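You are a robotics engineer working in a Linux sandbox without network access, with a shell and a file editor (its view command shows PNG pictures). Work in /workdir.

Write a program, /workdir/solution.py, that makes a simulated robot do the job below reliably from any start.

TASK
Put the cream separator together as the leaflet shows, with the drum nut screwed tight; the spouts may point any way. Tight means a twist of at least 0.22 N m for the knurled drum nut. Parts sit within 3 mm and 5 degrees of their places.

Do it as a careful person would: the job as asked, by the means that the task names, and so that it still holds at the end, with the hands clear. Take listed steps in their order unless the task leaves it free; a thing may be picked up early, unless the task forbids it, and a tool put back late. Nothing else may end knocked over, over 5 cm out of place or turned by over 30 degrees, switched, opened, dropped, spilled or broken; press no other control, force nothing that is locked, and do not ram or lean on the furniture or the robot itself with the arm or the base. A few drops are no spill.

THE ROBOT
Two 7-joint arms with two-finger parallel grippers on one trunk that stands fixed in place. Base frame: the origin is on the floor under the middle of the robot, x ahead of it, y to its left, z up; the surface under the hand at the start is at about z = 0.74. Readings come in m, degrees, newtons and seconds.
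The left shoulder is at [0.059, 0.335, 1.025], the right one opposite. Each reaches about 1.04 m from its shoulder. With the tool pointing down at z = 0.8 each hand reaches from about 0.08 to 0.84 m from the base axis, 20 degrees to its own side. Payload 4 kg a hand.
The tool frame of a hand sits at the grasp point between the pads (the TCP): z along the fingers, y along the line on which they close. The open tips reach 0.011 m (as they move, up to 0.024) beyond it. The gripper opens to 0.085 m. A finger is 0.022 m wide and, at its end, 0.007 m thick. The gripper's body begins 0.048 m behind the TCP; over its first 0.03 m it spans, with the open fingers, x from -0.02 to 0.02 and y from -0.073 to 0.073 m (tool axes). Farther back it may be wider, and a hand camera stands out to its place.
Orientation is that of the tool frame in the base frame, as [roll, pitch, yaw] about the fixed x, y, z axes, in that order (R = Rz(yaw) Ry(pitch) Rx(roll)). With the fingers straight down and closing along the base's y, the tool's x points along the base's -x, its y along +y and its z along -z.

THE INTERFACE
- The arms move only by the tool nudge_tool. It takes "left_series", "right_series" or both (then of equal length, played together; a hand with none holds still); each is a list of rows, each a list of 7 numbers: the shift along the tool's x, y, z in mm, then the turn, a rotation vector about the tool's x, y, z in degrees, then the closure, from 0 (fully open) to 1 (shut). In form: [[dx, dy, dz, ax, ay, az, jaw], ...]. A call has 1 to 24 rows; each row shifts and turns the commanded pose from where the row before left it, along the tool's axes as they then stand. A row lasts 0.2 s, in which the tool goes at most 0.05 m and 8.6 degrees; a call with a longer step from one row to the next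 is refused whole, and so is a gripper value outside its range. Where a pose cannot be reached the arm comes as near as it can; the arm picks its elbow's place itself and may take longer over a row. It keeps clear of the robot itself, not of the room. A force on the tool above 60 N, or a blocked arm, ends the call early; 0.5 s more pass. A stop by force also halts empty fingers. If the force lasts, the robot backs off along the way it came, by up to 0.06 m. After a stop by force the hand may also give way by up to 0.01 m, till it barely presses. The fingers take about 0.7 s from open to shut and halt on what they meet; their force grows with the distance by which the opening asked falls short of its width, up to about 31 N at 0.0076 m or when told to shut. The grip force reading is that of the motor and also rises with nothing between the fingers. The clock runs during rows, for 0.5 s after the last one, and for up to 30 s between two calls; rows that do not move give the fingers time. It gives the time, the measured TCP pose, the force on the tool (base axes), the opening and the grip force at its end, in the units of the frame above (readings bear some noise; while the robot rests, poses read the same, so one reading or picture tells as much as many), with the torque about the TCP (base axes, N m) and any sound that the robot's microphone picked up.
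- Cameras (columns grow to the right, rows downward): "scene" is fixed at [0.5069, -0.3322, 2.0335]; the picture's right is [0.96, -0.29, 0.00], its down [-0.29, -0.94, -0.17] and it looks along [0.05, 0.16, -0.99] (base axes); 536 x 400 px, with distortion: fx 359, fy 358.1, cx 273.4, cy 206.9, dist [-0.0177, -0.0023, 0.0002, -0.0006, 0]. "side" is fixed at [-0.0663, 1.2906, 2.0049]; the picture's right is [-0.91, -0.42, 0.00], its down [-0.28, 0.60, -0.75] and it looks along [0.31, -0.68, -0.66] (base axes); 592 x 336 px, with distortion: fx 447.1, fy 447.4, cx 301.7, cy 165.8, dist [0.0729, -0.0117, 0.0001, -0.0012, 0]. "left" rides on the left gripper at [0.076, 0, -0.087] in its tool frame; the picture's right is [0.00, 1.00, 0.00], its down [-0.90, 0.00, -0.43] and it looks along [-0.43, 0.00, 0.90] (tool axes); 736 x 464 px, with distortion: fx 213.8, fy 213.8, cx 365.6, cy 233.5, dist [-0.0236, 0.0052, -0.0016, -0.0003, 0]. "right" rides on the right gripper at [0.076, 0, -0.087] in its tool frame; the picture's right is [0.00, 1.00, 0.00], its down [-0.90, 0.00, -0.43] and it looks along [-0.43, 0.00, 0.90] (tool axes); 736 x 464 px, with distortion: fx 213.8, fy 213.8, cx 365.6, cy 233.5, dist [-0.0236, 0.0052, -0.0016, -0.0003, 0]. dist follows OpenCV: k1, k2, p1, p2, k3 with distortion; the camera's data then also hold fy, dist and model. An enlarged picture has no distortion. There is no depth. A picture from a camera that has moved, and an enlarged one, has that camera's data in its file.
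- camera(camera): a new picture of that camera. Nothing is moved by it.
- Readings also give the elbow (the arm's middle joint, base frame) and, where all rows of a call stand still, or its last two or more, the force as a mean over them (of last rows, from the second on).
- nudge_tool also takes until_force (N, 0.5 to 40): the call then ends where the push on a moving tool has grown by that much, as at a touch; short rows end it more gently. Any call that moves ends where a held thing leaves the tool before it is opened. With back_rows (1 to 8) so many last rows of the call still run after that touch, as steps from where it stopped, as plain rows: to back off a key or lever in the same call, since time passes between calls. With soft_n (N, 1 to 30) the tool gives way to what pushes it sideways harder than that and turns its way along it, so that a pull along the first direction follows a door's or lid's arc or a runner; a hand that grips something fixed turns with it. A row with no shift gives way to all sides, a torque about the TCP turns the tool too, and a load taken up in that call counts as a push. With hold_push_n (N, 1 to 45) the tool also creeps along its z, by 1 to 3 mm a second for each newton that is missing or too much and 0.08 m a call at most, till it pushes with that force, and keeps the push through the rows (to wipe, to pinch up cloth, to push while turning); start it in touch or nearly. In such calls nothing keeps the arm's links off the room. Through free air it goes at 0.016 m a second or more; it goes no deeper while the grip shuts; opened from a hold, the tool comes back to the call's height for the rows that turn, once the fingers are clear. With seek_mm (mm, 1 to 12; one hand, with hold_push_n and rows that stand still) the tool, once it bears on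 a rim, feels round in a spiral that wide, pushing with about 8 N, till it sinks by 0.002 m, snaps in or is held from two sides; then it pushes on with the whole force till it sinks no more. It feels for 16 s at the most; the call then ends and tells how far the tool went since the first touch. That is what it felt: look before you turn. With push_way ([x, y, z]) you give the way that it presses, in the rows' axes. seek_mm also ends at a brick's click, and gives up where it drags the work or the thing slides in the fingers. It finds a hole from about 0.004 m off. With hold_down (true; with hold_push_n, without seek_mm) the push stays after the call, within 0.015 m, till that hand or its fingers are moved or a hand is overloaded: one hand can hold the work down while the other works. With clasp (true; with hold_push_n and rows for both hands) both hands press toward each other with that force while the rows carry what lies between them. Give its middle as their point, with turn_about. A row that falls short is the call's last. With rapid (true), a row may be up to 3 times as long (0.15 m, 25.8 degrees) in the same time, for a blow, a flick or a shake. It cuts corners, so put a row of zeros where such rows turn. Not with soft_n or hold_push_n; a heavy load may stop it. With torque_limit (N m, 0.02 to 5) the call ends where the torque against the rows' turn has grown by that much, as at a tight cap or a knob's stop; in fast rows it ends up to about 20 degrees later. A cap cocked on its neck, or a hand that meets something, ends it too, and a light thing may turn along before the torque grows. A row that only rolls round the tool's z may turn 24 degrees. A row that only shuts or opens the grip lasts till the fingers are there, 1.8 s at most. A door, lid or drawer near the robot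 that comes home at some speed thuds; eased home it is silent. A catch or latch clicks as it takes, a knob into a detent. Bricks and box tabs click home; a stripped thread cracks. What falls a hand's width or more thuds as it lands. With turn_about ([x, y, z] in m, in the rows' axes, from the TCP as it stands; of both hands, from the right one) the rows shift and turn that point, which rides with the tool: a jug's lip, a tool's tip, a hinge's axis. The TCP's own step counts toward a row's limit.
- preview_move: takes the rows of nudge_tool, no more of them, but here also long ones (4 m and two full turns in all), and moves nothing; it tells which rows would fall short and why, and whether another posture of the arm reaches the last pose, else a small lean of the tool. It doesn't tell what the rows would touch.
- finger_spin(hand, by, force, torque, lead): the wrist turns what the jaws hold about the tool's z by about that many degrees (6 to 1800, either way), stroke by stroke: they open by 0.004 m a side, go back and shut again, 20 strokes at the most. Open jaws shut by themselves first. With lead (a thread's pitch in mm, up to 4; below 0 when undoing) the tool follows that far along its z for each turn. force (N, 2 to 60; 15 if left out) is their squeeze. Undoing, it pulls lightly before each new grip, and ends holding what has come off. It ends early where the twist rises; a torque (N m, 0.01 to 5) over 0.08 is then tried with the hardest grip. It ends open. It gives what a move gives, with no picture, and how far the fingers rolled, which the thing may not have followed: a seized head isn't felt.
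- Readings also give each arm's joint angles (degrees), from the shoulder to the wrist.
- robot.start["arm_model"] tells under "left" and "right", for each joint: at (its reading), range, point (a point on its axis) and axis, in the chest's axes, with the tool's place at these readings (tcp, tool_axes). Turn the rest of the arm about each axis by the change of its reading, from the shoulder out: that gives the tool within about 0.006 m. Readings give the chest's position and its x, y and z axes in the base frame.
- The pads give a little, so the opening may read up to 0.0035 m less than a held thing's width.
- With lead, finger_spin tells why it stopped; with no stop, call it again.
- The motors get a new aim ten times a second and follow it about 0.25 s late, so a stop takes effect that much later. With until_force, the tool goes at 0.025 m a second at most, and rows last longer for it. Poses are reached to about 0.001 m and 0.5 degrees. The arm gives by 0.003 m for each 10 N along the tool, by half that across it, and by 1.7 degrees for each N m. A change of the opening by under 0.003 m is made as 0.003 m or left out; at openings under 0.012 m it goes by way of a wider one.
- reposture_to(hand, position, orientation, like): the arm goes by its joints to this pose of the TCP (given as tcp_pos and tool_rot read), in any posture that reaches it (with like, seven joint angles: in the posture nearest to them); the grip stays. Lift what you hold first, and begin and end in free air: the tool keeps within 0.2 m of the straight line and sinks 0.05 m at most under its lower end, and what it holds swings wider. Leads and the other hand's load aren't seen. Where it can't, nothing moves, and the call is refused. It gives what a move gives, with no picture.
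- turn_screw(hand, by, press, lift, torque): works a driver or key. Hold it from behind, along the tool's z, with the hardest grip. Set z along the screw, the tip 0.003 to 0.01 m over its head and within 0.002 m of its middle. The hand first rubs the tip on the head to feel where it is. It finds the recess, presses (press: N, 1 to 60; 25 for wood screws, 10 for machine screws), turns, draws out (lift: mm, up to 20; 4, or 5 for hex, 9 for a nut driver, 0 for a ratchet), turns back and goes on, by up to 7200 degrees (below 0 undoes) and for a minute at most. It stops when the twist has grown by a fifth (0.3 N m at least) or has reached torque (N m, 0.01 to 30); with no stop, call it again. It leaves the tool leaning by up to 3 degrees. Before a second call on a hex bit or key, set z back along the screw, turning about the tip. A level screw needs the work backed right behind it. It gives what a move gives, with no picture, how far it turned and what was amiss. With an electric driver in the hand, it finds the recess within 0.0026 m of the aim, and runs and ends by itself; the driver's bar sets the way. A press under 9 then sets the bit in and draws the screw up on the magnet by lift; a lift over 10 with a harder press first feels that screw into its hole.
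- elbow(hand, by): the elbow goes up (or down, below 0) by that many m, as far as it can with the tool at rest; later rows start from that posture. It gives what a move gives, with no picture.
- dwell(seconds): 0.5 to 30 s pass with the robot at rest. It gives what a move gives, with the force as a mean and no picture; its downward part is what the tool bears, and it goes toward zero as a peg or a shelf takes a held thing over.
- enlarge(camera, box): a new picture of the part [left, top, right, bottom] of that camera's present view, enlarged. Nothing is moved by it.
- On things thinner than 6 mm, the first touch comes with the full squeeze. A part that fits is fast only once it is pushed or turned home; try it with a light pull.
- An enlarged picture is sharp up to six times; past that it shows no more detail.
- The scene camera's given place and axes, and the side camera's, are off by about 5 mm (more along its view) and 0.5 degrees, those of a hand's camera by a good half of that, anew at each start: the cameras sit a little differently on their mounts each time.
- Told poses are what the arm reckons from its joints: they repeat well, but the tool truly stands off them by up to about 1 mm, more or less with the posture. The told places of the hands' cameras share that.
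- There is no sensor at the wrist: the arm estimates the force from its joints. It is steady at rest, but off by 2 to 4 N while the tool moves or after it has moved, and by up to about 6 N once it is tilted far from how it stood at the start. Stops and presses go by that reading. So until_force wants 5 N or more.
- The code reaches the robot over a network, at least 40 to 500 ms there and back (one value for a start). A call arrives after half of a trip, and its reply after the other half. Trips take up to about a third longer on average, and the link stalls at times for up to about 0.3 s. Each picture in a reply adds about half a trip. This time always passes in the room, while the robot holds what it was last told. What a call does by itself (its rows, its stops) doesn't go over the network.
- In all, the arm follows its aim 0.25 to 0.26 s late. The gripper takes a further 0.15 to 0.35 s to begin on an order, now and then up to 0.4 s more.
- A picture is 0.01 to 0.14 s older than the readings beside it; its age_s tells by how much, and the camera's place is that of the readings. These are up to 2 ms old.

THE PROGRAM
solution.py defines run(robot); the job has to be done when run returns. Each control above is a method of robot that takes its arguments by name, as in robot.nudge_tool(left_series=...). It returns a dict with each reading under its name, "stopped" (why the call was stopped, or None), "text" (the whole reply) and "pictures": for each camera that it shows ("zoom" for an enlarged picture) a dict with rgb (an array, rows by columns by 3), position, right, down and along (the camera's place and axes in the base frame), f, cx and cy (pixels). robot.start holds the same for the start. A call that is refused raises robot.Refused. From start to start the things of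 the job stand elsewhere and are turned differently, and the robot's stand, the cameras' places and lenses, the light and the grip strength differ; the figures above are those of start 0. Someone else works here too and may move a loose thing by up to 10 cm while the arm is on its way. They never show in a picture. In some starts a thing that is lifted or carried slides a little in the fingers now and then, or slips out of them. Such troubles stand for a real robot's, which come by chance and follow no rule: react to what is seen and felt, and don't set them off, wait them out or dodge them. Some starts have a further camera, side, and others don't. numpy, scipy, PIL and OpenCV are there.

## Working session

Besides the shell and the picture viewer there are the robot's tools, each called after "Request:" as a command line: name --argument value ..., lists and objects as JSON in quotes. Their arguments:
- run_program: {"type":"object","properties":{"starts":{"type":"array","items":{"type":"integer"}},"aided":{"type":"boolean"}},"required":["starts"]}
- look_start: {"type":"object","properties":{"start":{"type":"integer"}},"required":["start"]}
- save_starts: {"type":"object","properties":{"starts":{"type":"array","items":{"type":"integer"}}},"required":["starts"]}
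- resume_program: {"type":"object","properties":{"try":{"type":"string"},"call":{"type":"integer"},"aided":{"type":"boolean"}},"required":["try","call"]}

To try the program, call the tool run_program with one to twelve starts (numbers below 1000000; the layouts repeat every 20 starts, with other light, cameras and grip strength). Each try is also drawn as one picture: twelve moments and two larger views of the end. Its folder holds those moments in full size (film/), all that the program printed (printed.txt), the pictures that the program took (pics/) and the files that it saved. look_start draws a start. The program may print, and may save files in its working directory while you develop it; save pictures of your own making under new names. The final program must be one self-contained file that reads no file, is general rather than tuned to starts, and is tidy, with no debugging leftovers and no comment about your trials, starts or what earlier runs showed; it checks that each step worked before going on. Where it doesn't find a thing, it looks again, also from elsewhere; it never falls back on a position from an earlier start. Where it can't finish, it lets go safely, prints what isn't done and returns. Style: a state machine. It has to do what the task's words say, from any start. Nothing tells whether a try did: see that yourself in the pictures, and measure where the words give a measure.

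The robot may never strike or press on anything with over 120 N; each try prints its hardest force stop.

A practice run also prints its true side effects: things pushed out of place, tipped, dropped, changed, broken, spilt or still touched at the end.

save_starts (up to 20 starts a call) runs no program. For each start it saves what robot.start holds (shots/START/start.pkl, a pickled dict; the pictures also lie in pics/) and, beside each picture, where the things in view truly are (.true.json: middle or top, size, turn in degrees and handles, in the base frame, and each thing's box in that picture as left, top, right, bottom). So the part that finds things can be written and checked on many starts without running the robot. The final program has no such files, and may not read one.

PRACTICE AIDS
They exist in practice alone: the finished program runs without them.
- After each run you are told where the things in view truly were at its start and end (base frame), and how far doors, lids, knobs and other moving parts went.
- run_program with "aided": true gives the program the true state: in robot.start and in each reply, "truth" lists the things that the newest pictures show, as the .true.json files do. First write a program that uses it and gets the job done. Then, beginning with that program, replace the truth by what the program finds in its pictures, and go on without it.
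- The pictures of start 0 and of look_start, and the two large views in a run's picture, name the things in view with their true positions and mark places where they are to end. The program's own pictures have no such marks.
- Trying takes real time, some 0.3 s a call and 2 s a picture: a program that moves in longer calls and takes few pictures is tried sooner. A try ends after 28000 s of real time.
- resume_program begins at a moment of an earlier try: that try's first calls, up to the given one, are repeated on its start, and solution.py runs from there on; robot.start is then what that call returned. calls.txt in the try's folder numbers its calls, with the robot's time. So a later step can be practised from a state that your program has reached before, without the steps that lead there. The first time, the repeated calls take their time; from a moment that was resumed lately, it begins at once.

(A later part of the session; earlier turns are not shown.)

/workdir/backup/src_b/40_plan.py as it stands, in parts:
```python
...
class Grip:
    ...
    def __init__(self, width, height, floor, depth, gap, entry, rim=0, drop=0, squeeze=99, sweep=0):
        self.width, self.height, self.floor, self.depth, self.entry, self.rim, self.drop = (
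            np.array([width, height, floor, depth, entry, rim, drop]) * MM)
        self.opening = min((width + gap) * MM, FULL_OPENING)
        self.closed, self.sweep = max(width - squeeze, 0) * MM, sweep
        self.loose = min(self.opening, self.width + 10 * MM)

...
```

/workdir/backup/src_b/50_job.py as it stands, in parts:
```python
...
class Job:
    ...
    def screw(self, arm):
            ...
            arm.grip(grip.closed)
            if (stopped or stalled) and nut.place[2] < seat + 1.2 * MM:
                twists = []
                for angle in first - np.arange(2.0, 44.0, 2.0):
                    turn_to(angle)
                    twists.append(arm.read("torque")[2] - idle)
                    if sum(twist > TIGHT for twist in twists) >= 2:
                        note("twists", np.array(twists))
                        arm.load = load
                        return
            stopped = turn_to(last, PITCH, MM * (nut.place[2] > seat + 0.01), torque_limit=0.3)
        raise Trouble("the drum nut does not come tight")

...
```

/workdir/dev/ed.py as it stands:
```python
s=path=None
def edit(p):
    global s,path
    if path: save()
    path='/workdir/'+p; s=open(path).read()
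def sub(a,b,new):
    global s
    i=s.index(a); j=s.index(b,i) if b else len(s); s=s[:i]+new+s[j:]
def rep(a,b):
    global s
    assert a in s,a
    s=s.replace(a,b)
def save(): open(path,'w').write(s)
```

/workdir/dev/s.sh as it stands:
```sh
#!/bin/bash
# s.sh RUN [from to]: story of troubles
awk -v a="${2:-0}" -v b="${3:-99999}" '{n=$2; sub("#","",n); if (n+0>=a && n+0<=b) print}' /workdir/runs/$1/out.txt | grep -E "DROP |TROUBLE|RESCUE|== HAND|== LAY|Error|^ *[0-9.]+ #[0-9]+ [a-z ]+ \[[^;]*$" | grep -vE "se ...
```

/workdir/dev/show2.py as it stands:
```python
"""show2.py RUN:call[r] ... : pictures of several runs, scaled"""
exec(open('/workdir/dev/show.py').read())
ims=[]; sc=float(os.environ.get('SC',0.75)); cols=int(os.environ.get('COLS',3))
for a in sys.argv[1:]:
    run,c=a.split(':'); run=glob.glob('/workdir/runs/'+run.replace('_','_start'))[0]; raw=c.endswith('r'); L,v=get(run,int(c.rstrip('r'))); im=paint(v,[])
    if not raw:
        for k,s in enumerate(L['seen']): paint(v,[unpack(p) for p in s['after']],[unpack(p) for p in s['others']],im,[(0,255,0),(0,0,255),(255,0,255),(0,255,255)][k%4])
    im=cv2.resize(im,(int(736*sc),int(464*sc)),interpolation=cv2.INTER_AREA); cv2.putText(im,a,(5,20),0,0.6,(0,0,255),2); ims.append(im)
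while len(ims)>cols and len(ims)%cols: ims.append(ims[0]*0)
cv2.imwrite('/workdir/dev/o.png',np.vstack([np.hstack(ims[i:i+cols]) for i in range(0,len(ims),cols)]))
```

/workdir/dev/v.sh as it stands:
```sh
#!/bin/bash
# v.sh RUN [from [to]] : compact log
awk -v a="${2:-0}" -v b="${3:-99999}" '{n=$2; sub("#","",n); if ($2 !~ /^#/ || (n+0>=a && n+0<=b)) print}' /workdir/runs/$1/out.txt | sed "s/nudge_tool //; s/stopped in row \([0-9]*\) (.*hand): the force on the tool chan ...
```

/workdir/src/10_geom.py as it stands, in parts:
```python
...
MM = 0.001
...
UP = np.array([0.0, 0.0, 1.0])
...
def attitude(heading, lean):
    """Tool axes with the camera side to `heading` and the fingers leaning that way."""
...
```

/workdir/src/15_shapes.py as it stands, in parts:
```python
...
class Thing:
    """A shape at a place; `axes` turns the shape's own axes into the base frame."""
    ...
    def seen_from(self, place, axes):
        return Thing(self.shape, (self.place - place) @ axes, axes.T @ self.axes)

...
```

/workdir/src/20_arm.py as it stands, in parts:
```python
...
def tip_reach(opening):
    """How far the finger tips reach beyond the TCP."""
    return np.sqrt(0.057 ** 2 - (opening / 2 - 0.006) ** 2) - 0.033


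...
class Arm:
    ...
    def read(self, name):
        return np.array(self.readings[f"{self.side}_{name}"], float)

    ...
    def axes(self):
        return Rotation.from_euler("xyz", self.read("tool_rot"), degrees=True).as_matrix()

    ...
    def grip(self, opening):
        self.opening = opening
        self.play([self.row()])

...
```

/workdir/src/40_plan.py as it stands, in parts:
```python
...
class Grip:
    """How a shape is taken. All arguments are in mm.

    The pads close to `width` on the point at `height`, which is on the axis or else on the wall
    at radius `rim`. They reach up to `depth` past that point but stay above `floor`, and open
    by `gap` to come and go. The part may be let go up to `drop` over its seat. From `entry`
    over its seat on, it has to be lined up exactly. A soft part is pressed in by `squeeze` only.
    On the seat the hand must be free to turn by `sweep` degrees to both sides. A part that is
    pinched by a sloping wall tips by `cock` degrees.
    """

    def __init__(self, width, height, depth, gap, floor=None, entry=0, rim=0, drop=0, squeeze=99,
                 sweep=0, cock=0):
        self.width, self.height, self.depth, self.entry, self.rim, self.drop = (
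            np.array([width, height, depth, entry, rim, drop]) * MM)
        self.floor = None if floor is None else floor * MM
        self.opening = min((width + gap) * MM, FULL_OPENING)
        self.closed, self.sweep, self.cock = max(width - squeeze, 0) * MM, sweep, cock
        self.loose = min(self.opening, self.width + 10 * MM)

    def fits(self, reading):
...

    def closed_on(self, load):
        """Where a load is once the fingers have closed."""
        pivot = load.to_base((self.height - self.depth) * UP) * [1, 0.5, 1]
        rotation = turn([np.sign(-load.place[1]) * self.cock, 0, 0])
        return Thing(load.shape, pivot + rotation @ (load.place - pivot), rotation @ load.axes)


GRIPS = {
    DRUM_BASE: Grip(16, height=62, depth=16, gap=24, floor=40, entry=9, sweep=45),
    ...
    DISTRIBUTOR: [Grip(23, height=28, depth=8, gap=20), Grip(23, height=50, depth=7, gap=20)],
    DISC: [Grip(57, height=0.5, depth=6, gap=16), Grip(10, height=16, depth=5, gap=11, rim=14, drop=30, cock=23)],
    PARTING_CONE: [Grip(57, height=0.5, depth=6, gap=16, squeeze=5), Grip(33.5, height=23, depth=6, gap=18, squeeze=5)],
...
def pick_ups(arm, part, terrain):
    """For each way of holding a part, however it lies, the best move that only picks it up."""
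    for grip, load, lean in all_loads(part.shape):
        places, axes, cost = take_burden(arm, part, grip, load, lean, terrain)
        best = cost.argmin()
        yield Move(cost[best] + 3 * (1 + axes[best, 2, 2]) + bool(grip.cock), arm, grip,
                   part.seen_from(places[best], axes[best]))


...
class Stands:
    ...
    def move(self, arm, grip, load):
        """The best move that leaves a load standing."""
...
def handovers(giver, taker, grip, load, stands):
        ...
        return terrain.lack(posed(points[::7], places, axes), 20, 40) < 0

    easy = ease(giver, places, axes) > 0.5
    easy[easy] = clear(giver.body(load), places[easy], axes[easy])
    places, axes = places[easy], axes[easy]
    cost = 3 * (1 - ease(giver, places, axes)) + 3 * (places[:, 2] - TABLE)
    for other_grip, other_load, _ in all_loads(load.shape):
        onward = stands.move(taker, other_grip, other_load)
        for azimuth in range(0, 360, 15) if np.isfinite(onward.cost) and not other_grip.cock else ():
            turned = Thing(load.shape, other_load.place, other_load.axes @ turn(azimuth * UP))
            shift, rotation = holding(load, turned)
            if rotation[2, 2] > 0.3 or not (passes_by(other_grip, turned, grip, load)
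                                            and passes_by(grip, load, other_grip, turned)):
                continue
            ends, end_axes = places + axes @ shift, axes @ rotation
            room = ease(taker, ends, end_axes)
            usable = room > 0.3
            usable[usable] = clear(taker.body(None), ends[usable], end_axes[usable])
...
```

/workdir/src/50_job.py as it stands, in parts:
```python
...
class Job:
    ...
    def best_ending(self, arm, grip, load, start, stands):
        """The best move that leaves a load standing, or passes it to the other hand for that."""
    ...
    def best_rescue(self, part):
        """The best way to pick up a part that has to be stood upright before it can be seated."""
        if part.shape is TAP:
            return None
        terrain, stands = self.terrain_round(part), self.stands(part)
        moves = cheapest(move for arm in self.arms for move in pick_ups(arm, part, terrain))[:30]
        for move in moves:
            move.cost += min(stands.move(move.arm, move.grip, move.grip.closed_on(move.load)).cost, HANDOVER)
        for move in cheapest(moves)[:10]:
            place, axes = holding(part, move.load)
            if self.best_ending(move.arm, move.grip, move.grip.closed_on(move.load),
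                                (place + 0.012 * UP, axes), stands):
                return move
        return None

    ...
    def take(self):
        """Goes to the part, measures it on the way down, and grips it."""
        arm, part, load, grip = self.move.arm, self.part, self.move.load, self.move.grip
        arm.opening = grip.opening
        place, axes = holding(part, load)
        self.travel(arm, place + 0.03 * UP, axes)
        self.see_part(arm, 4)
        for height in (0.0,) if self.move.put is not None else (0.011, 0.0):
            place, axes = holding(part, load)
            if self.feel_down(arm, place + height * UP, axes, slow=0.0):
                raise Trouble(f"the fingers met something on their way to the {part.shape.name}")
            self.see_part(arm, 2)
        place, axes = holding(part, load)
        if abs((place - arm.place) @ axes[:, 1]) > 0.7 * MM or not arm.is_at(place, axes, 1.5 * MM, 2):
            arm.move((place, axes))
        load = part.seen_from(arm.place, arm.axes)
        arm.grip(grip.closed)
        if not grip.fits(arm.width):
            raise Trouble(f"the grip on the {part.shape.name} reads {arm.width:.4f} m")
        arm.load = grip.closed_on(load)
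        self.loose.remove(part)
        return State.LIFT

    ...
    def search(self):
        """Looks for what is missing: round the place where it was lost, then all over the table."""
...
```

Request:
resume_program --try "034_start85" --call 256

```text
start 85: the program ran to its end; ended at 581 s after 61 calls; force stops 0; side effects: none; picture: runs/035_start85/film.png
truly, at the start (base frame, m): separator motor base middle [0.65, -0.274, 0.796], turned 88.0 degrees; drum base middle [0.323, -0.083, 0.787], turned -68.0 degrees; brass distributor middle [0.417, -0.194, 0.768], turned 69.0 degrees; cone disc middle [0.301, 0.254, 0.771], turned -98.0 degrees; cone disc middle [0.289, 0.167, 0.771], turned -98.0 degrees; cone disc middle [0.277, 0.079, 0.771], turned -98.0 degrees; cone disc middle [0.388, 0.241, 0.771], turned -98.0 degrees; cone disc middle [0.376, 0.154, 0.771], turned -98.0 degrees; cone disc middle [0.364, 0.067, 0.771], turned -98.0 degrees; cone disc middle [0.476, 0.229, 0.771], turned -98.0 degrees; cone disc middle [0.463, 0.142, 0.771], turned -98.0 degrees; blue parting cone middle [0.451, 0.055, 0.776], turned -98.0 degrees; drum hood middle [0.402, -0.321, 0.774], turned 116.0 degrees; white skim spout middle [0.281, -0.646, 0.756], turned 13.0 degrees; yellow cream spout middle [0.499, -0.472, 0.756], turned 87.0 degrees; float chamber middle [0.516, -0.649, 0.774], turned 16.0 degrees
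truly, at the end (base frame, m): separator motor base middle [0.65, -0.274, 0.796], turned 88.0 degrees; drum base middle [0.65, -0.274, 0.876], turned -92.0 degrees; brass distributor middle [0.65, -0.275, 0.869], turned -117.0 degrees; cone disc middle [0.341, -0.077, 0.749], turned -145.0 degrees; cone disc middle [0.65, -0.275, 0.872], turned -142.0 degrees; cone disc middle [0.651, -0.275, 0.864], turned -109.0 degrees; cone disc middle [0.65, -0.275, 0.875], turned -106.0 degrees; cone disc middle [0.651, -0.275, 0.86], turned -111.0 degrees; cone disc middle [0.65, -0.276, 0.852], turned -105.0 degrees; cone disc middle [0.65, -0.275, 0.868], turned -115.0 degrees; cone disc middle [0.65, -0.275, 0.856], turned -130.0 degrees; blue parting cone middle [0.451, 0.055, 0.776], turned -98.0 degrees; drum hood middle [0.402, -0.321, 0.774], turned 116.0 degrees; white skim spout middle [0.281, -0.646, 0.756], turned 13.0 degrees; yellow cream spout middle [0.499, -0.472, 0.756], turned 87.0 degrees; float chamber middle [0.516, -0.649, 0.774], turned 16.0 degrees
stack 10
```

```bash
cd /workdir; bash dev/v.sh 035_start85 | sed 's/ j=\[[^]]*\]//' | cut -c1-170
```

```text
 518.0 #256 == CHOOSE 10 
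 521.9 #257 . r n=16 p=[330.2 -501.2 1129.6] f=[0.3 1.4 -0.8] w=67.5 
 527.3 #258 . l n=22 p=[346.2 -77.3 799.2] f=[0.8 2.7 0.4] w=20.0 
 527.3 #259 see cone disc 1 sup 0.90 n 80 [-0.71 0.62 0.5 0. 0. 0.]
 527.3 #260 see cone disc 1 sup 0.94 n 87 [-0.14 -0.4 -0.29 0. 0. 0.]
 527.3 #260 ----- -55 5 0.013
 528.5 #261 . l n=1 p=[346. -76. 799.3] f=[1. 2. 0.7] w=20.0 
 528.5 #262 see cone disc 1 sup 0.94 n 89 [0.17 -0.17 -0.17 0. 0. 0.]
 529.6 #263 . l n=1 p=[345. -76.5 784.2] f=[1.5 1.1 1.4] w=20.0 
 529.6 #264 see cone disc 1 sup 0.96 n 66 [-0.04 0.12 -0.12 0. 0. 0.]
 530.5 #265 . l n=1 p=[345.5 -76.7 782.6] f=[1.9 0. 1.5] w=20.0 
 531.9 #266 . l n=1 p=[346.3 -76.4 782.1] f=[1.8 -0.3 1.6] w=0.0 
 533.5 #267 . l n=1 p=[344.9 -75.7 782.1] f=[1.6 -0.1 1.7] w=0.0 
 533.5 #267 want [345.32 -76.42 774.68]
 535.6 #268 . l n=8 U p=[345.6 -76.4 773.5] f=[1.7 -0.3 1.1] w=0.0 
 537.0 #270 . l n=1 p=[345.6 -76.5 774.3] f=[1.8 0.1 3.8] w=14.5 
 537.0 #270 force 0.1
 538.8 #271 . l n=6 p=[345.9 -76.1 793.4] f=[0.5 1.8 -0.6] w=14.7 
 538.8 #271 force 0.1
 538.8 #272 see cone disc 1 sup 0.80 n 41 [-1.25 -0.7 -1.4 -1.38 1.25 0.]
 540.7 #273 . l n=6 p=[345.3 -75.9 793.6] f=[1.3 0.1 0.] w=14.7 
 540.7 #274 see cone disc 1 sup 0.84 n 41 [-1.56 -0.4 -1.4 -0.96 0.86 0.]
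 542.5 #275 . l n=5 p=[345.4 -76.2 779.] f=[1.3 0.3 0.5] w=14.7 
 543.9 #276 . l n=1 p=[345.4 -76.3 779.2] f=[1.2 0.3 0.7] w=0.0 
 545.5 #277 . l n=5 p=[345.2 -76.2 800.] f=[1.6 0.2 0.4] w=0.0 
 545.5 #278 see cone disc 1 sup 0.97 n 78 [-1.28 -0.02 -0.05 0. 0. 0.]
 545.5 #279 see cone disc 1 sup 0.99 n 79 [-1.4 0.06 -0.12 0. 0. 0.]
 545.5 #279 ----- -45 5 0.006
 546.8 #280 . l n=2 p=[344.1 -76.2 799.] f=[2.2 0.3 0.8] w=20.0 
 546.8 #281 see cone disc 1 sup 0.96 n 87 [-0.22 -0.36 -0.09 0. 0. 0.]
 547.8 #282 . l n=1 p=[344.1 -76.1 783.2] f=[0.3 0.6 1.7] w=20.0 
 547.8 #283 see cone disc 1 sup 0.96 n 67 [0.24 0.18 -0.22 0. 0. 0.]
 548.7 #284 . l n=1 p=[344.4 -76.6 783.2] f=[0.3 0.4 1.4] w=20.0 
 550.1 #285 . l n=1 p=[344.3 -76.4 783.1] f=[0.3 0. 1.5] w=0.0 
 550.9 #286 . l n=1 p=[344.2 -76.3 782.5] f=[0.2 -0.4 1.8] w=0.0 
 550.9 #286 want [343.95 -76.55 774.68]
 553.1 #287 . l n=8 U p=[344.1 -76.2 775.4] f=[0.1 0.2 1.5] w=0.0 
 554.4 #289 . l n=1 p=[344.2 -76.3 775.7] f=[0.1 0.2 1.8] w=5.5 
 554.4 #289 force 0.1
 556.2 #290 . l n=6 p=[344.3 -76.5 795.1] f=[0.8 0.5 0.1] w=5.5 
 556.2 #290 force 0.0
 556.2 #291 see cone disc 1 sup 0.92 n 45 [-0.1 -0.49 -0.58 -0.3 -0.08 0.]
 558.1 #292 . l n=6 p=[343.7 -77.1 794.7] f=[1.6 1.2 0.9] w=5.5 
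 558.1 #293 see cone disc 1 sup 0.92 n 45 [-0.94 -0.76 -1.14 0.17 0.27 0.]
 559.9 #294 . l n=5 p=[344. -76.7 780.6] f=[1.6 1.3 0.3] w=5.5 
 561.1 #295 . l n=1 p=[344. -76.7 780.8] f=[1.6 1.4 0.5] w=0.0 
 562.7 #296 . l n=5 p=[344.2 -76.4 801.4] f=[1.4 0.8 -0.8] w=0.0 
 562.7 #297 see cone disc 1 sup 0.99 n 80 [-1.05 -0.29 0.06 0. 0. 0.]
 562.7 #298 see cone disc 1 sup 0.98 n 79 [-1.04 -0.16 0.06 0. 0. 0.]
 562.7 #298 ----- -62 6 0.02
 564.7 #299 . l n=3 p=[343.1 -77. 799.2] f=[0.3 0.8 0.9] w=20.0 
 564.7 #300 see cone disc 1 sup 0.92 n 85 [-0.21 -0.08 -0.18 0. 0. 0.]
 565.7 #301 . l n=1 p=[343.3 -76.7 783.8] f=[0.9 0.6 1.5] w=20.0 
 565.7 #302 see cone disc 1 sup 0.97 n 65 [-0.04 0.08 -0.33 0. 0. 0.]
 566.7 #303 . l n=1 p=[342.9 -76.6 782.5] f=[1.1 0.2 1.2] w=20.0 
 567.8 #304 . l n=1 p=[342.7 -76.1 782.3] f=[1.2 0. 0.7] w=0.0 
 568.6 #305 . l n=1 p=[342.7 -76.1 782.3] f=[1.1 0. 0.8] w=0.0 
 568.6 #305 want [342.67 -76.71 773.68]
 571.0 #306 . l n=9 U p=[343.6 -77.4 773.8] f=[1. 0.9 0.4] w=0.0 
 572.4 #308 . l n=1 p=[343.6 -77.4 774.1] f=[0.7 1. 0.6] w=22.7 
 572.4 #308 force 0.1
 574.1 #309 . l n=6 p=[343.5 -77.8 794.4] f=[0.5 0.6 -1.3] w=22.7 
 574.1 #309 force 0.0
 574.1 #310 see cone disc 1 sup 0.71 n 42 [-0.71 -1.47 0.22 0.25 0.07 0.]
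 576.2 #311 . l n=6 p=[343.5 -76.6 794.1] f=[1.2 0.4 0.6] w=22.7 
 576.2 #312 see cone disc 1 sup 0.69 n 41 [-0.98 -0.4 -0.06 0. 0.01 0.]
 578.0 #313 . l n=5 p=[344.2 -77.2 779.4] f=[0.8 1. 0.7] w=22.7 
 579.4 #314 . l n=1 p=[343.8 -77.3 779.5] f=[1.2 1.4 1.3] w=0.0 
 581.0 #315 . l n=5 p=[343.3 -77.3 800.5] f=[0.4 1. 0.6] w=0.0 
 581.0 #316 see cone disc 1 sup 0.97 n 78 [-2.81 -1.4 0.07 0. 0. 0.]
 581.0 #317 see cone disc 1 sup 1.00 n 79 [-2.89 -1.33 0.05 0. 0. 0.]
```

```bash
cd /workdir; SC=0.6 python3 dev/show2.py 035_85:269r 035_85:272r 035_85:288r 035_85:291r 035_85:293 035_85:310r
```

```text
(no output)
```

View /workdir/dev/o.png

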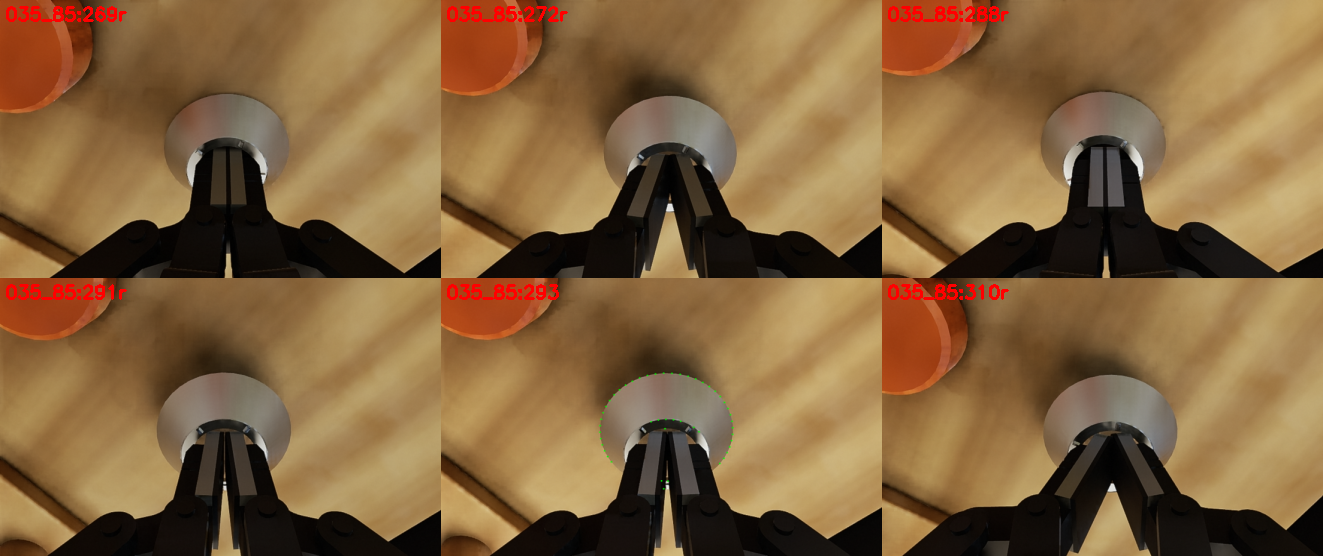

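```bash
cd /workdir; cat > /tmp/e.py <<'EOF'
exec(open('/workdir/dev/ed.py').read())
edit('src/40_plan.py')
rep('''    On the seat the hand must be free to turn by `sweep` degrees to both sides. A part that is
    pinched by a sloping wall tips by `cock` degrees.
    """

    def __init__(self, width, height, depth, gap, floor=None, entry=0, rim=0, drop=0, squeeze=99,
                 sweep=0, cock=0):''','''    On the seat the hand must be free to turn by `sweep` degrees to both sides.
    """

    def __init__(self, width, height, depth, gap, floor=None, entry=0, rim=0, drop=0, squeeze=99, sweep=0):''')
rep('''self.closed, self.sweep, self.cock = max(width - squeeze, 0) * MM, sweep, cock''','''self.closed, self.sweep = max(width - squeeze, 0) * MM, sweep''')
sub('''    def closed_on(self, load):''','''GRIPS = {''','''
class HoleGrip(Grip):
    """The shut finger tips go into a hole in a part's top, and hold the part by opening."""

    def __init__(self, height, depth, drop):
        super().__init__(9, height, depth, gap=-9, drop=drop, squeeze=0)

    def loads(self, shape):
        place = (self.height - self.depth + tip_reach(0.0)) * UP
        yield Thing(shape, np.zeros(3)).seen_from(place, attitude(0, 0)), 0


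''')
rep('Grip(10, height=16, depth=5, gap=11, rim=14, drop=30, cock=23)','HoleGrip(height=16, depth=6, drop=30)')
rep('3 * (1 + axes[best, 2, 2]) + bool(grip.cock), arm, grip,','3 * (1 + axes[best, 2, 2]) + isinstance(grip, HoleGrip), arm, grip,')
rep('''        for azimuth in range(0, 360, 15) if np.isfinite(onward.cost) and not other_grip.cock else ():
''','''        if np.isinf(onward.cost) or isinstance(other_grip, HoleGrip):
            continue
        for azimuth in range(0, 360, 15):
''')
edit('src/50_job.py')
rep('move.grip.closed_on(move.load)).cost','move.load).cost')
rep('''            if self.best_ending(move.arm, move.grip, move.grip.closed_on(move.load),
                                (place + 0.012 * UP, axes), stands):''','''            if self.best_ending(move.arm, move.grip, move.load, (place + 0.012 * UP, axes), stands):''')
rep('arm.load = grip.closed_on(load)','arm.load = load')
save()
EOF
python3 /tmp/e.py; grep -n "cock\|closed_on" src/*; bash dev/s.sh 034_start92; echo; bash dev/s.sh 034_start93 380
```

```text
#33 DROP drum base 8/14 [519 -202 870]
#49 drum base [692 -64 781] t112
#49 TROUBLE 2 no hand can bring the drum base to its place
#57 drum base [693 -64 781] t112
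#57 TROUBLE 3 no hand can bring the drum base to its place
#65 drum base [693 -64 782] t112
#65 TROUBLE 4 no hand can bring the drum base to its place
#69 drum base [692 -64 781] t112
#69 == TAKE 1 drum base at [692 -63 781 ] tilt 112 right cost 9 lean 51 take 70 w16 h33 RESCUE
#73 TROUBLE 5 the fingers met something on their way to the drum base
#75 == TAKE 1 drum base at [692 -63 781 ] tilt 112 right cost 9 lean 51 take 70 w16 h33 RESCUE
#78 TROUBLE 6 the fingers met something on their way to the drum base
#80 TROUBLE 7 no hand can bring the drum base to its place
#84 drum base [688 -53 781] t112
#84 == TAKE 1 drum base at [687 -52 781] tilt 112 right cost 6 lean -37 take -106 w16 h33 RESCUE
#87 TROUBLE 8 the fingers met something on their way to the drum base
#89 == TAKE 1 drum base at [687 -53 781] tilt 112 right cost 6 lean -37 take -106 w16 h33 RESCUE
#92 TROUBLE 9 the fingers met something on their way to the drum base
#94 == TAKE 1 drum base at [687 -52 781] tilt 112 right cost 6 lean -37 take -106 w16 h33 RESCUE
#97 TROUBLE 10 the fingers met something on their way to the drum base

#386 drum hood [441 -219 790] t118
#386 == TAKE 12 drum hood at [441 -219 790] tilt 118 right cost 6 lean -2 take 50 w75 h14 RESCUE
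#388 TROUBLE 2 the drum hood is not where it was
#398 drum hood [441 -219 790] t118
#398 == TAKE 12 drum hood at [441 -219 790] tilt 118 right cost 6 lean -2 take 50 w75 h14 RESCUE
#407 == HAND_OVER 12 right cost 0 spot [485 171 879] 
#421 == LAY 12 left cost 0 spot [680. 130. 740.] 
#439 TROUBLE 4 the left arm did not get where it was sent: it fell short
#445 TROUBLE 5 the left arm did not get where it was sent: it fell short
#451 TROUBLE 6 the left arm did not get where it was sent: it fell short
#457 TROUBLE 7 the left arm did not get where it was sent: it fell short
#461 == LAY 12 left cost 0 spot [410. 10. 740.] 
#464 TROUBLE 8 the left arm did not get where it was sent: it fell short
#468 == LAY 12 left cost 0 spot [410. 10. 740.] 
#471 TROUBLE 9 the left arm did not get where it was sent: it fell short
#475 == LAY 12 left cost 0 spot [410. 10. 740.] 
#478 TROUBLE 10 the left arm did not get where it was sent: it fell short
```

```bash
cd /workdir; bash dev/v.sh 034_start93 419 452 | cut -c1-200; echo; bash dev/v.sh 034_start92 66 90 | cut -c1-200; grep "drum base \[" runs/034_start92/out.txt | head -1 | cut -c1-900
```

```text
 956.5 #419 . r n=1 p=[491.4 176.6 885.5] f=[0.5 3.2 -0.2] w=85.1 j=[13 67 -28 64 -43 65 -109] 
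 959.0 #420 . r n=9 p=[530.6 105.8 925.3] f=[0.9 2.5 -1.2] w=85.1 j=[6 65 -28 60 -40 74 -111] 
 959.0 #420 == SET_DOWN 12 
 959.0 #421 see drum hood 1 sup 0.87 n 67 [-0.03 0.14 0.54 -0.01 0.38 -0.03]
 959.0 #421 == LAY 12 left cost 0.9 spot [680. 130. 740.] tool z [0.17 -0.04 -0.99]
 965.9 #422 . r n=24 p=[347. -408.1 1091.3] f=[0.9 3.9 -2.5] w=85.1 j=[-49 5 -29 95 -5 88 -12] 
 967.4 #423 . r n=3 p=[331.2 -500.6 1130.5] f=[-1.1 2.8 -1.7] w=85.1 j=[-54 2 -23 89 1 89 2] 
 972.6 #424 . l n=22 p=[679.9 129.8 798.] f=[-0.4 -0.5 -0.2] w=74.1 j=[175 -61 135 72 49 56 -32] 
 973.6 #425 . elbow l n=0 {'by': 0.2} p=[680. 130.1 797.3] f=[-0.4 -0.4 -0.5] w=74.1 j=[175 -61 135 72 49 56 -32] 
 973.6 #426 see drum hood 1 sup 0.91 n 70 [0.07 0.03 -0.44 -0.05 -0.29 -0.01]
 976.6 #427 . l n=9 U8 p=[679.8 130.1 779.5] f=[-1.6 0.5 2.8] w=74.1 j=[175 -62 135 73 51 54 -32] 
 977.9 #428 . l n=1 p=[679.5 130.3 778.3] f=[-0.9 -0.3 1.5] w=85.1 j=[175 -62 135 73 51 53 -33] 
 979.0 #429 . l n=2 p=[679.5 130.7 813.2] f=[-0.8 -1.1 -1.1] w=85.1 j=[174 -60 133 72 49 57 -31] 
 979.0 #429 == CHOOSE 12 
 979.0 #429 == TAKE 12 drum hood at [680. 130. 740.] tilt 0 left cost 0.87 lean 0 take -30 w75 h33 put -30
 981.0 #430 . l n=5 p=[680.2 129.1 816.6] f=[0.6 0.3 0.1] w=85.1 j=[175 -72 114 54 61 83 -14] 
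 982.0 #431 . elbow l n=0 {'by': 0.2} p=[679.9 129. 816.7] f=[1. 0.1 0.] w=85.1 j=[175 -72 114 54 61 82 -14] 
 982.0 #432 see drum hood 1 sup 0.83 n 76 [0.04 0.01 0.13 0. 0. 0.]
 985.0 #433 . l n=4 U8 p=[680.4 130.4 779.1] f=[0.1 -0.1 1.8] w=85.1 j=[175 -75 115 56 63 79 -15] 
 985.0 #434 see drum hood 1 sup 0.82 n 56 [-0.03 -0.15 0.34 0. 0. 0.]
 987.2 #435 . l n=1 p=[680.3 129.7 779.3] f=[0.6 -0.2 1.6] w=74.9 j=[175 -74 115 56 63 79 -15] 
 987.2 #435 == LIFT 12 
 988.8 #436 . l n=4 p=[680.7 130.1 791.3] f=[0.7 -0.2 -1.1] w=74.9 j=[175 -74 115 56 62 80 -15] 
 988.8 #436 == CARRY 12 
 990.5 #437 . l n=19 p=[654.9 104.8 820.2] f=[1.5 -1.1 -1.9] w=74.9 j=[175 -79 95 57 77 93 -22] 
 991.5 #438 . elbow l n=0 {'by': 0.2} p=[654.9 104.7 820.1] f=[1.6 -1. -1.7] w=74.9 j=[175 -79 95 57 77 93 -22] 
 992.4 #439 . l n=10 p=[653.4 103. 821.9] f=[0.6 -1.5 -1.8] w=74.9 j=[175 -78 95 58 77 93 -23] 
 992.4 #439 == RECOVER 12 
 992.4 #439 TROUBLE 4 the left arm did not get where it was sent: it fell short
 992.4 #440 see drum hood 1 sup 0.86 n 56 [-0.11 -0.1 -0.04 -0.33 0.18 0.05]
 994.2 #441 . l n=4 p=[653.4 104.8 836.5] f=[-0.8 -0.5 -2.] w=74.9 j=[175 -80 90 57 81 97 -23] 
 994.2 #441 == LIFT 12 
 995.9 #442 . l n=4 p=[653.8 106.2 848.7] f=[-0.3 -0.3 -1.6] w=74.9 j=[175 -76 95 56 75 95 -23] 
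 995.9 #442 == CARRY 12 
 997.1 #443 . l n=17 p=[653.7 106.1 849.2] f=[-0.1 -0.2 -1.7] w=74.9 j=[175 -76 95 56 75 95 -23] 
 998.1 #444 . elbow l n=0 {'by': 0.2} p=[653.6 106.1 849.1] f=[-0.2 -0.3 -1.5] w=74.9 j=[175 -76 95 56 75 95 -23] 
 999.0 #445 . l n=10 p=[653. 104. 851.3] f=[-0.1 -0.5 -1.9] w=74.9 j=[176 -76 95 56 75 95 -23] 
 999.0 #445 == RECOVER 12 
 999.0 #445 TROUBLE 5 the left arm did not get where it was sent: it fell short
 999.0 #446 see drum hood 1 sup 0.91 n 59 [-0.09 -0.01 0.08 0.04 0. 0.02]
1000.6 #447 . l n=4 p=[653.9 106.7 865.5] f=[-0.3 -2.3 -1.5] w=74.9 j=[175 -74 97 56 72 94 -22] 
1000.6 #447 == LIFT 12 
1002.3 #448 . l n=4 p=[654.6 108.6 877.7] f=[-0.5 -0.9 -1.] w=74.9 j=[175 -73 96 55 72 95 -22] 
1002.3 #448 == CARRY 12 
1003.5 #449 . l n=17 p=[646.1 104.1 878.2] f=[0.6 0.7 -0.4] w=74.9 j=[175 -76 90 56 77 99 -24] 
1004.7 #450 . elbow l n=0 {'by': 0.2} p=[645.4 103.5 878.] f=[1.2 0.6 -0.9] w=74.9 j=[175 -73 96 56 72 96 -23] 
1005.6 #451 . l n=9 p=[644.9 102.6 880.] f=[0.7 -0.1 -1.1] w=74.9 j=[176 -73 96 56 72 96 -24] 
1005.6 #451 == RECOVER 12 
1005.6 #451 TROUBLE 6 the left arm did not get where it was sent: it fell short
1005.6 #452 see drum hood 1 sup 0.89 n 58 [0.01 -0. -0.05 -0.02 -0.05 0.03]

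 253.7 #66 . r n=12 p=[612.5 -59.8 1026.9] f=[0.6 0.5 -2.3] w=26.0 j=[25 46 -2 41 2 94 -62] 
 262.6 #68 . r n=12 p=[611. -147.6 907.7] f=[0.3 0.5 -1.] w=26.0 j=[9 45 -19 68 14 69 8] 
 262.6 #69 missing [] cpu 9.1
 262.6 #69 drum base [692 -64 781] t112
 262.6 #69 == CHOOSE 1 
 262.6 #69 == TAKE 1 drum base at [692.42 -63.83 781.3] tilt 112 right cost 9.39 lean 51 take 70 w16 h33 RESCUE
 273.9 #70 . r n=18 p=[677.7 -101.6 861.] f=[0.5 4.5 -1.] w=39.9 j=[-28 70 -56 78 -3 37 71] 
 277.0 #71 . elbow r n=0 {'by': 0.2} p=[677.7 -101.7 860.6] f=[2.2 4. -1.3] w=39.9 j=[-9 56 -13 79 -57 52 106] 
 277.0 #72 see drum base 1 sup 0.86 n 69 [0.4 -0.13 -0.13 0. 0. 0.05]
 280.5 #73 . r n=6 U8 p=[677.8 -102.8 823.5] f=[0.9 4.3 -2.6] w=39.9 j=[-9 60 -14 80 -60 49 113] TOUCH4
 280.5 #73 == RECOVER 1 
 280.5 #73 TROUBLE 5 the fingers met something on their way to the drum base
 281.4 #74 . r n=1 p=[678.2 -101.9 823.5] f=[1.1 4.3 -1.9] w=39.9 j=[-9 60 -13 79 -59 50 112] 
 283.1 #75 . r n=4 p=[677.4 -102.2 853.2] f=[1.2 4.4 -3.] w=39.9 j=[-9 57 -13 79 -58 52 108] 
 283.1 #75 == CHOOSE 1 
 283.1 #75 == TAKE 1 drum base at [692.78 -63.95 781.3] tilt 112 right cost 9.38 lean 51 take 70 w16 h33 RESCUE
 286.5 #76 . r n=3 p=[677.4 -101.9 856.8] f=[1.5 5.1 -2.4] w=39.9 j=[-9 56 -13 79 -58 52 107] 
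 286.5 #77 see drum base 1 sup 0.86 n 70 [0.25 2.56 -0.14 0. 0. 2.3]
 290.5 #78 . r n=8 U8 p=[678.7 -99.4 814.2] f=[0. 5. -3.6] w=39.9 j=[-9 62 -14 76 -56 52 110] TOUCH6
 290.5 #78 == RECOVER 1 
 290.5 #78 TROUBLE 6 the fingers met something on their way to the drum base
 291.6 #79 . r n=1 p=[677.8 -99.5 813.9] f=[0.3 5.8 -3.7] w=39.9 j=[-9 62 -14 76 -56 52 111] 
 293.2 #80 . r n=4 p=[678.4 -99.2 844.] f=[0.8 2.8 -3.8] w=39.9 j=[-9 59 -14 76 -56 54 108] 
 293.2 #80 == CHOOSE 1 
 293.2 #80 == RECOVER 1 
 293.2 #80 TROUBLE 7 no hand can bring the drum base to its place
 293.2 #80 == SEARCH 1 
 299.8 #81 . r n=23 p=[598.9 -101.7 1026.1] f=[2.3 0. -2.5] w=39.9 j=[34 41 26 53 -17 89 -13] 
 308.9 #83 . r n=12 p=[647.5 -22.8 905.7] f=[1.3 0.5 -1.2] w=39.9 j=[39 59 38 42 -32 86 -85] 
 308.9 #84 missing [] cpu 9.9
 308.9 #84 drum base [688 -53 781] t112
 308.9 #84 == CHOOSE 1 
 308.9 #84 == TAKE 1 drum base at [687.8 -52.88 781.43] tilt 112 right cost 6.80 lean -37 take -106 w16 h33 RESCUE
 318.6 #85 . r n=13 p=[676.6 -90.1 860.2] f=[1.7 3. -1.9] w=39.9 j=[17 56 26 69 -65 72 -80] 
 318.6 #86 see drum base 1 sup 0.82 n 104 [0.02 -0.27 -0.34 0. 0. -0.18]
 322.0 #87 . r n=6 U8 p=[678.9 -91.2 827.1] f=[-0.3 2.8 -2.9] w=39.9 j=[16 58 24 72 -67 68 -76] TOUCH4
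 322.0 #87 == RECOVER 1 
 322.0 #87 TROUBLE 8 the fingers met something on their way to the drum base
 323.0 #88 . r n=1 p=[679. -91.3 827.2] f=[-0.3 2.7 -2.9] w=39.9 j=[16 58 24 71 -67 68 -76] 
 324.6 #89 . r n=4 p=[679.1 -91.6 857.7] f=[1.3 4.8 -2.6] w=39.9 j=[16 55 25 71 -66 70 -78] 
 324.6 #89 == CHOOSE 1 
 324.6 #89 == TAKE 1 drum base at [687.94 -53.2 781.43] tilt 112 right cost 6.80 lean -37 take -106 w16 h33 RESCUE
 327.4 #90 . r n=3 p=[675.8 -89.8 856.3] f=[1.3 3.6 -1.7] w=39.9 j=[17 55 25 70 -65 70 -80] 
  64.4 #25 motor base [ 532 -275  740]; cream spout [ 599 -466  740]; parting cone [578  35 763]; skim spout [ 413 -601  740]; cone disc [384 192 763]; cone disc [569 122 763]; cone disc [472 201 763]; cone disc [393 104 763]; drum base [385 -87 740]; cone disc [481 113 763]; distributor [ 487 -134  740]; cone disc [403  17 763]; float chamber [ 590 -643  740]; drum hood [ 379 -269  740]; cone disc [560 210 763]; drum nut [ 374 -425  740]; float [ 677 -241  740]; bowl [ 808 -646  740]; cone disc [491  25 763]; tap [788  73 753] t93; stand [ 640 -100  740]; leaflet [798  40 740] t30
```

```bash
cd /workdir; SC=0.6 python3 dev/show2.py 034_92:49r 034_92:72 034_92:74r 034_92:86 034_92:88r 034_92:96
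```

```text
Traceback (most recent call last):
  File "/workdir/dev/show2.py", line 5, in <module>
    run,c=a.split(':'); run=glob.glob('/workdir/runs/'+run.replace('_','_start'))[0]; raw=c.endswith('r'); L,v=get(run,int(c.rstrip('r'))); im=paint(v,[])
                                                                                                               ~~~^^^^^^^^^^^^^^^^^^^^^^^^
  File "<string>", line 19, in get
IndexError: list index out of range
```

View /workdir/dev/o.png

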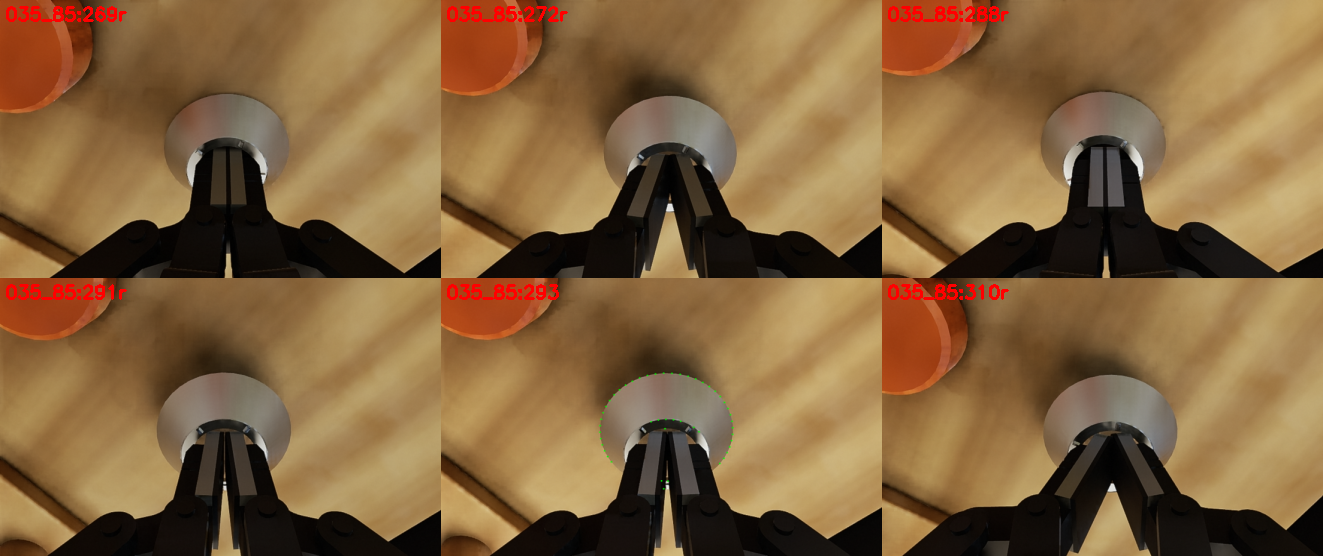

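```bash
cd /workdir; SC=0.6 python3 dev/show2.py 034_92:49r 034_92:69r 034_92:72 034_92:77 034_92:84r 034_92:86; grep -n "" runs/034_start93/out.txt | sed -n '/#407 /,/#420 /p' | grep " \. " | sed 's/  */ /g' | sed 's/tq=\[[^]]*\]//' | cut -c1-220; bash dev/v.sh 034_start93 400 412 | cut -c1-200
```

```text
596: 932.9 #408 . nudge_tool r n=24 p=[530.9 -24.5 956.8] f=[ 1.3 2.4 -2.3]  w=73.3 j=[ 0 36 -34 86 -5 51 -42] 
597: 937.6 #409 . nudge_tool r n=20 p=[491.8 176.5 885.1] f=[ 1. 1.3 -0.5]  w=73.3 j=[ 12 67 -28 64 -43 65 -109] 
598: 942.9 #410 . nudge_tool l n=21 p=[495. 295.2 910.5] f=[-1.2 -1.1 4.4]  w=85.1 j=[110 -89 102 94 9 65 27] 
599: 946.0 #411 . elbow l n=0 {'by': 0.2} p=[494.8 295.3 910.7] f=[-0.9 -1.1 2.7]  w=85.1 j=[134 -59 160 93 -43 83 76] 
601: 949.6 #413 . nudge_tool l n=7 {'until_force': 8.0} p=[489.3 234.4 894.1] f=[-0.9 -0.8 4.9]  w=85.1 j=[132 -62 150 102 -44 70 77] 
603: 951.9 #415 . nudge_tool l n=3 {'until_force': 8.0} p=[490.2 206.1 888.7] f=[-0.9 -0.1 4.3]  w=85.1 j=[134 -63 149 103 -46 66 79] 
605: 953.2 #417 . nudge_tool l n=1 {'until_force': 8.0} p=[491.4 205.9 888.9] f=[-1. -0.8 4.1]  w=85.1 j=[135 -63 149 103 -46 66 79] 
606: 955.2 #418 . nudge_tool l n=1 p=[491.4 206.2 888.7] f=[-0.4 -1.1 4.1]  w=74.1 j=[134 -63 149 104 -46 66 79] 
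607: 956.5 #419 . nudge_tool r n=1 p=[491.4 176.6 885.5] f=[ 0.5 3.2 -0.2]  w=85.1 j=[ 13 67 -28 64 -43 65 -109] 
608: 959.0 #420 . nudge_tool r n=9 p=[530.6 105.8 925.3] f=[ 0.9 2.5 -1.2]  w=85.1 j=[ 6 65 -28 60 -40 74 -111] 
 914.5 #400 see drum hood 1 sup 0.58 n 95 [-0.66 -2.14 -0.51 0. 0. 1.04]
 918.0 #401 . r n=6 U8 p=[432.2 -231.8 800.8] f=[-0.9 2.7 -1.2] w=84.7 j=[-9 39 -34 113 31 41 8] 
 918.0 #402 see drum hood 1 sup 0.68 n 111 [0.91 1.45 0.16 0. 0. 0.]
 919.9 #403 . r n=3 U8 p=[434. -230.3 790.8] f=[-1.2 1.1 0.4] w=84.7 j=[-9 40 -33 113 33 40 6] 
 919.9 #404 see drum hood 1 sup 0.75 n 81 [-0.23 0.12 0.55 0. 0. -0.62]
 922.3 #405 . r n=1 p=[434.1 -230.2 791.] f=[-1.2 1.1 0.2] w=73.3 j=[-9 40 -33 113 33 40 6] 
 922.3 #405 == LIFT 12 
 923.8 #406 . r n=4 p=[434.4 -229.8 803.1] f=[0.4 2. -4.2] w=73.3 j=[-9 39 -35 112 31 42 7] 
 923.8 #406 == SET_DOWN 12 
 923.8 #407 see drum hood 1 sup 0.99 n 83 [-0.46 0.03 0.43 -0.09 2.43 -0.1]
 923.8 #407 == HAND_OVER 12 right cost 0.7 spot [485.13 171.14 879.19] tool z [-0.44 0.78 -0.44]
 932.9 #408 . r n=24 p=[530.9 -24.5 956.8] f=[1.3 2.4 -2.3] w=73.3 j=[0 36 -34 86 -5 51 -42] 
 937.6 #409 . r n=20 p=[491.8 176.5 885.1] f=[1. 1.3 -0.5] w=73.3 j=[12 67 -28 64 -43 65 -109] 
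 942.9 #410 . l n=21 p=[495. 295.2 910.5] f=[-1.2 -1.1 4.4] w=85.1 j=[110 -89 102 94 9 65 27] 
 946.0 #411 . elbow l n=0 {'by': 0.2} p=[494.8 295.3 910.7] f=[-0.9 -1.1 2.7] w=85.1 j=[134 -59 160 93 -43 83 76] 
 946.0 #412 see drum hood 1 sup 0.88 n 81 [1.01 0.66 -2.74 -0.46 2.51 0.]
```

View /workdir/dev/o.png

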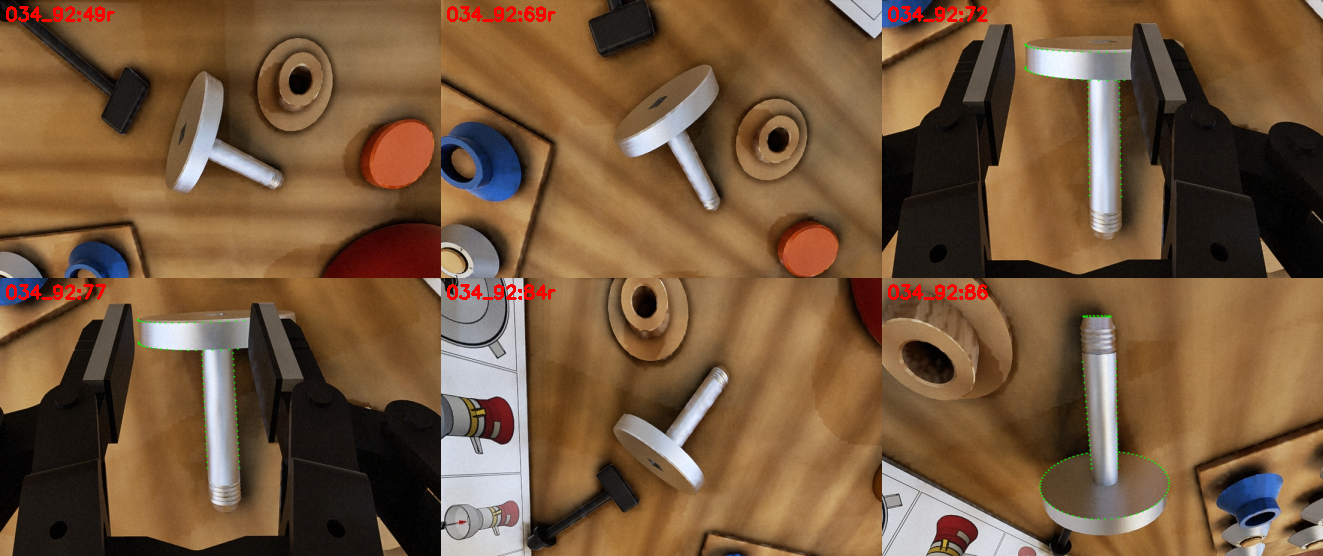

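```bash
cd /workdir; python3 - <<'EOF'
import glob,re
for f in sorted(glob.glob('runs/0[23]*/out.txt')):
    prev={}; out=[]; sw=0; st=''
    for l in open(f):
        if '==' in l: st=l.split('==')[1].split()[0]
        m=re.search(r'#(\d+)\s+\. (\w+) ([lr]) .*j=\[([^\]]*)\]',l)
        if not m: continue
        j=[int(v) for v in m.group(4).split()]; h=m.group(3)
        bad=j[1]<-15 or abs(j[2])>100
        if bad and not prev.get(h,(0,))[0]: out.append('#%s %s %s %s<-%s'%(m.group(1),st,h,j[:3],prev.get(h,(0,[0]*3))[1][:3]))
        prev[h]=(bad,j); sw+=m.group(2)=='elbow'
    if out: print(f[5:16],'elbow calls',sw,out[:4])
EOF
```

```text
033_start75 elbow calls 0 ['#225 SEARCH r [-64, -16, -32]<-[-55, 27, -40]']
034_start85 elbow calls 6 ['#569 SEARCH l [80, -34, 68]<-[75, -3, 25]']
034_start93 elbow calls 13 ['#410 HAND_OVER l [110, -89, 102]<-[62, -12, 80]']
```

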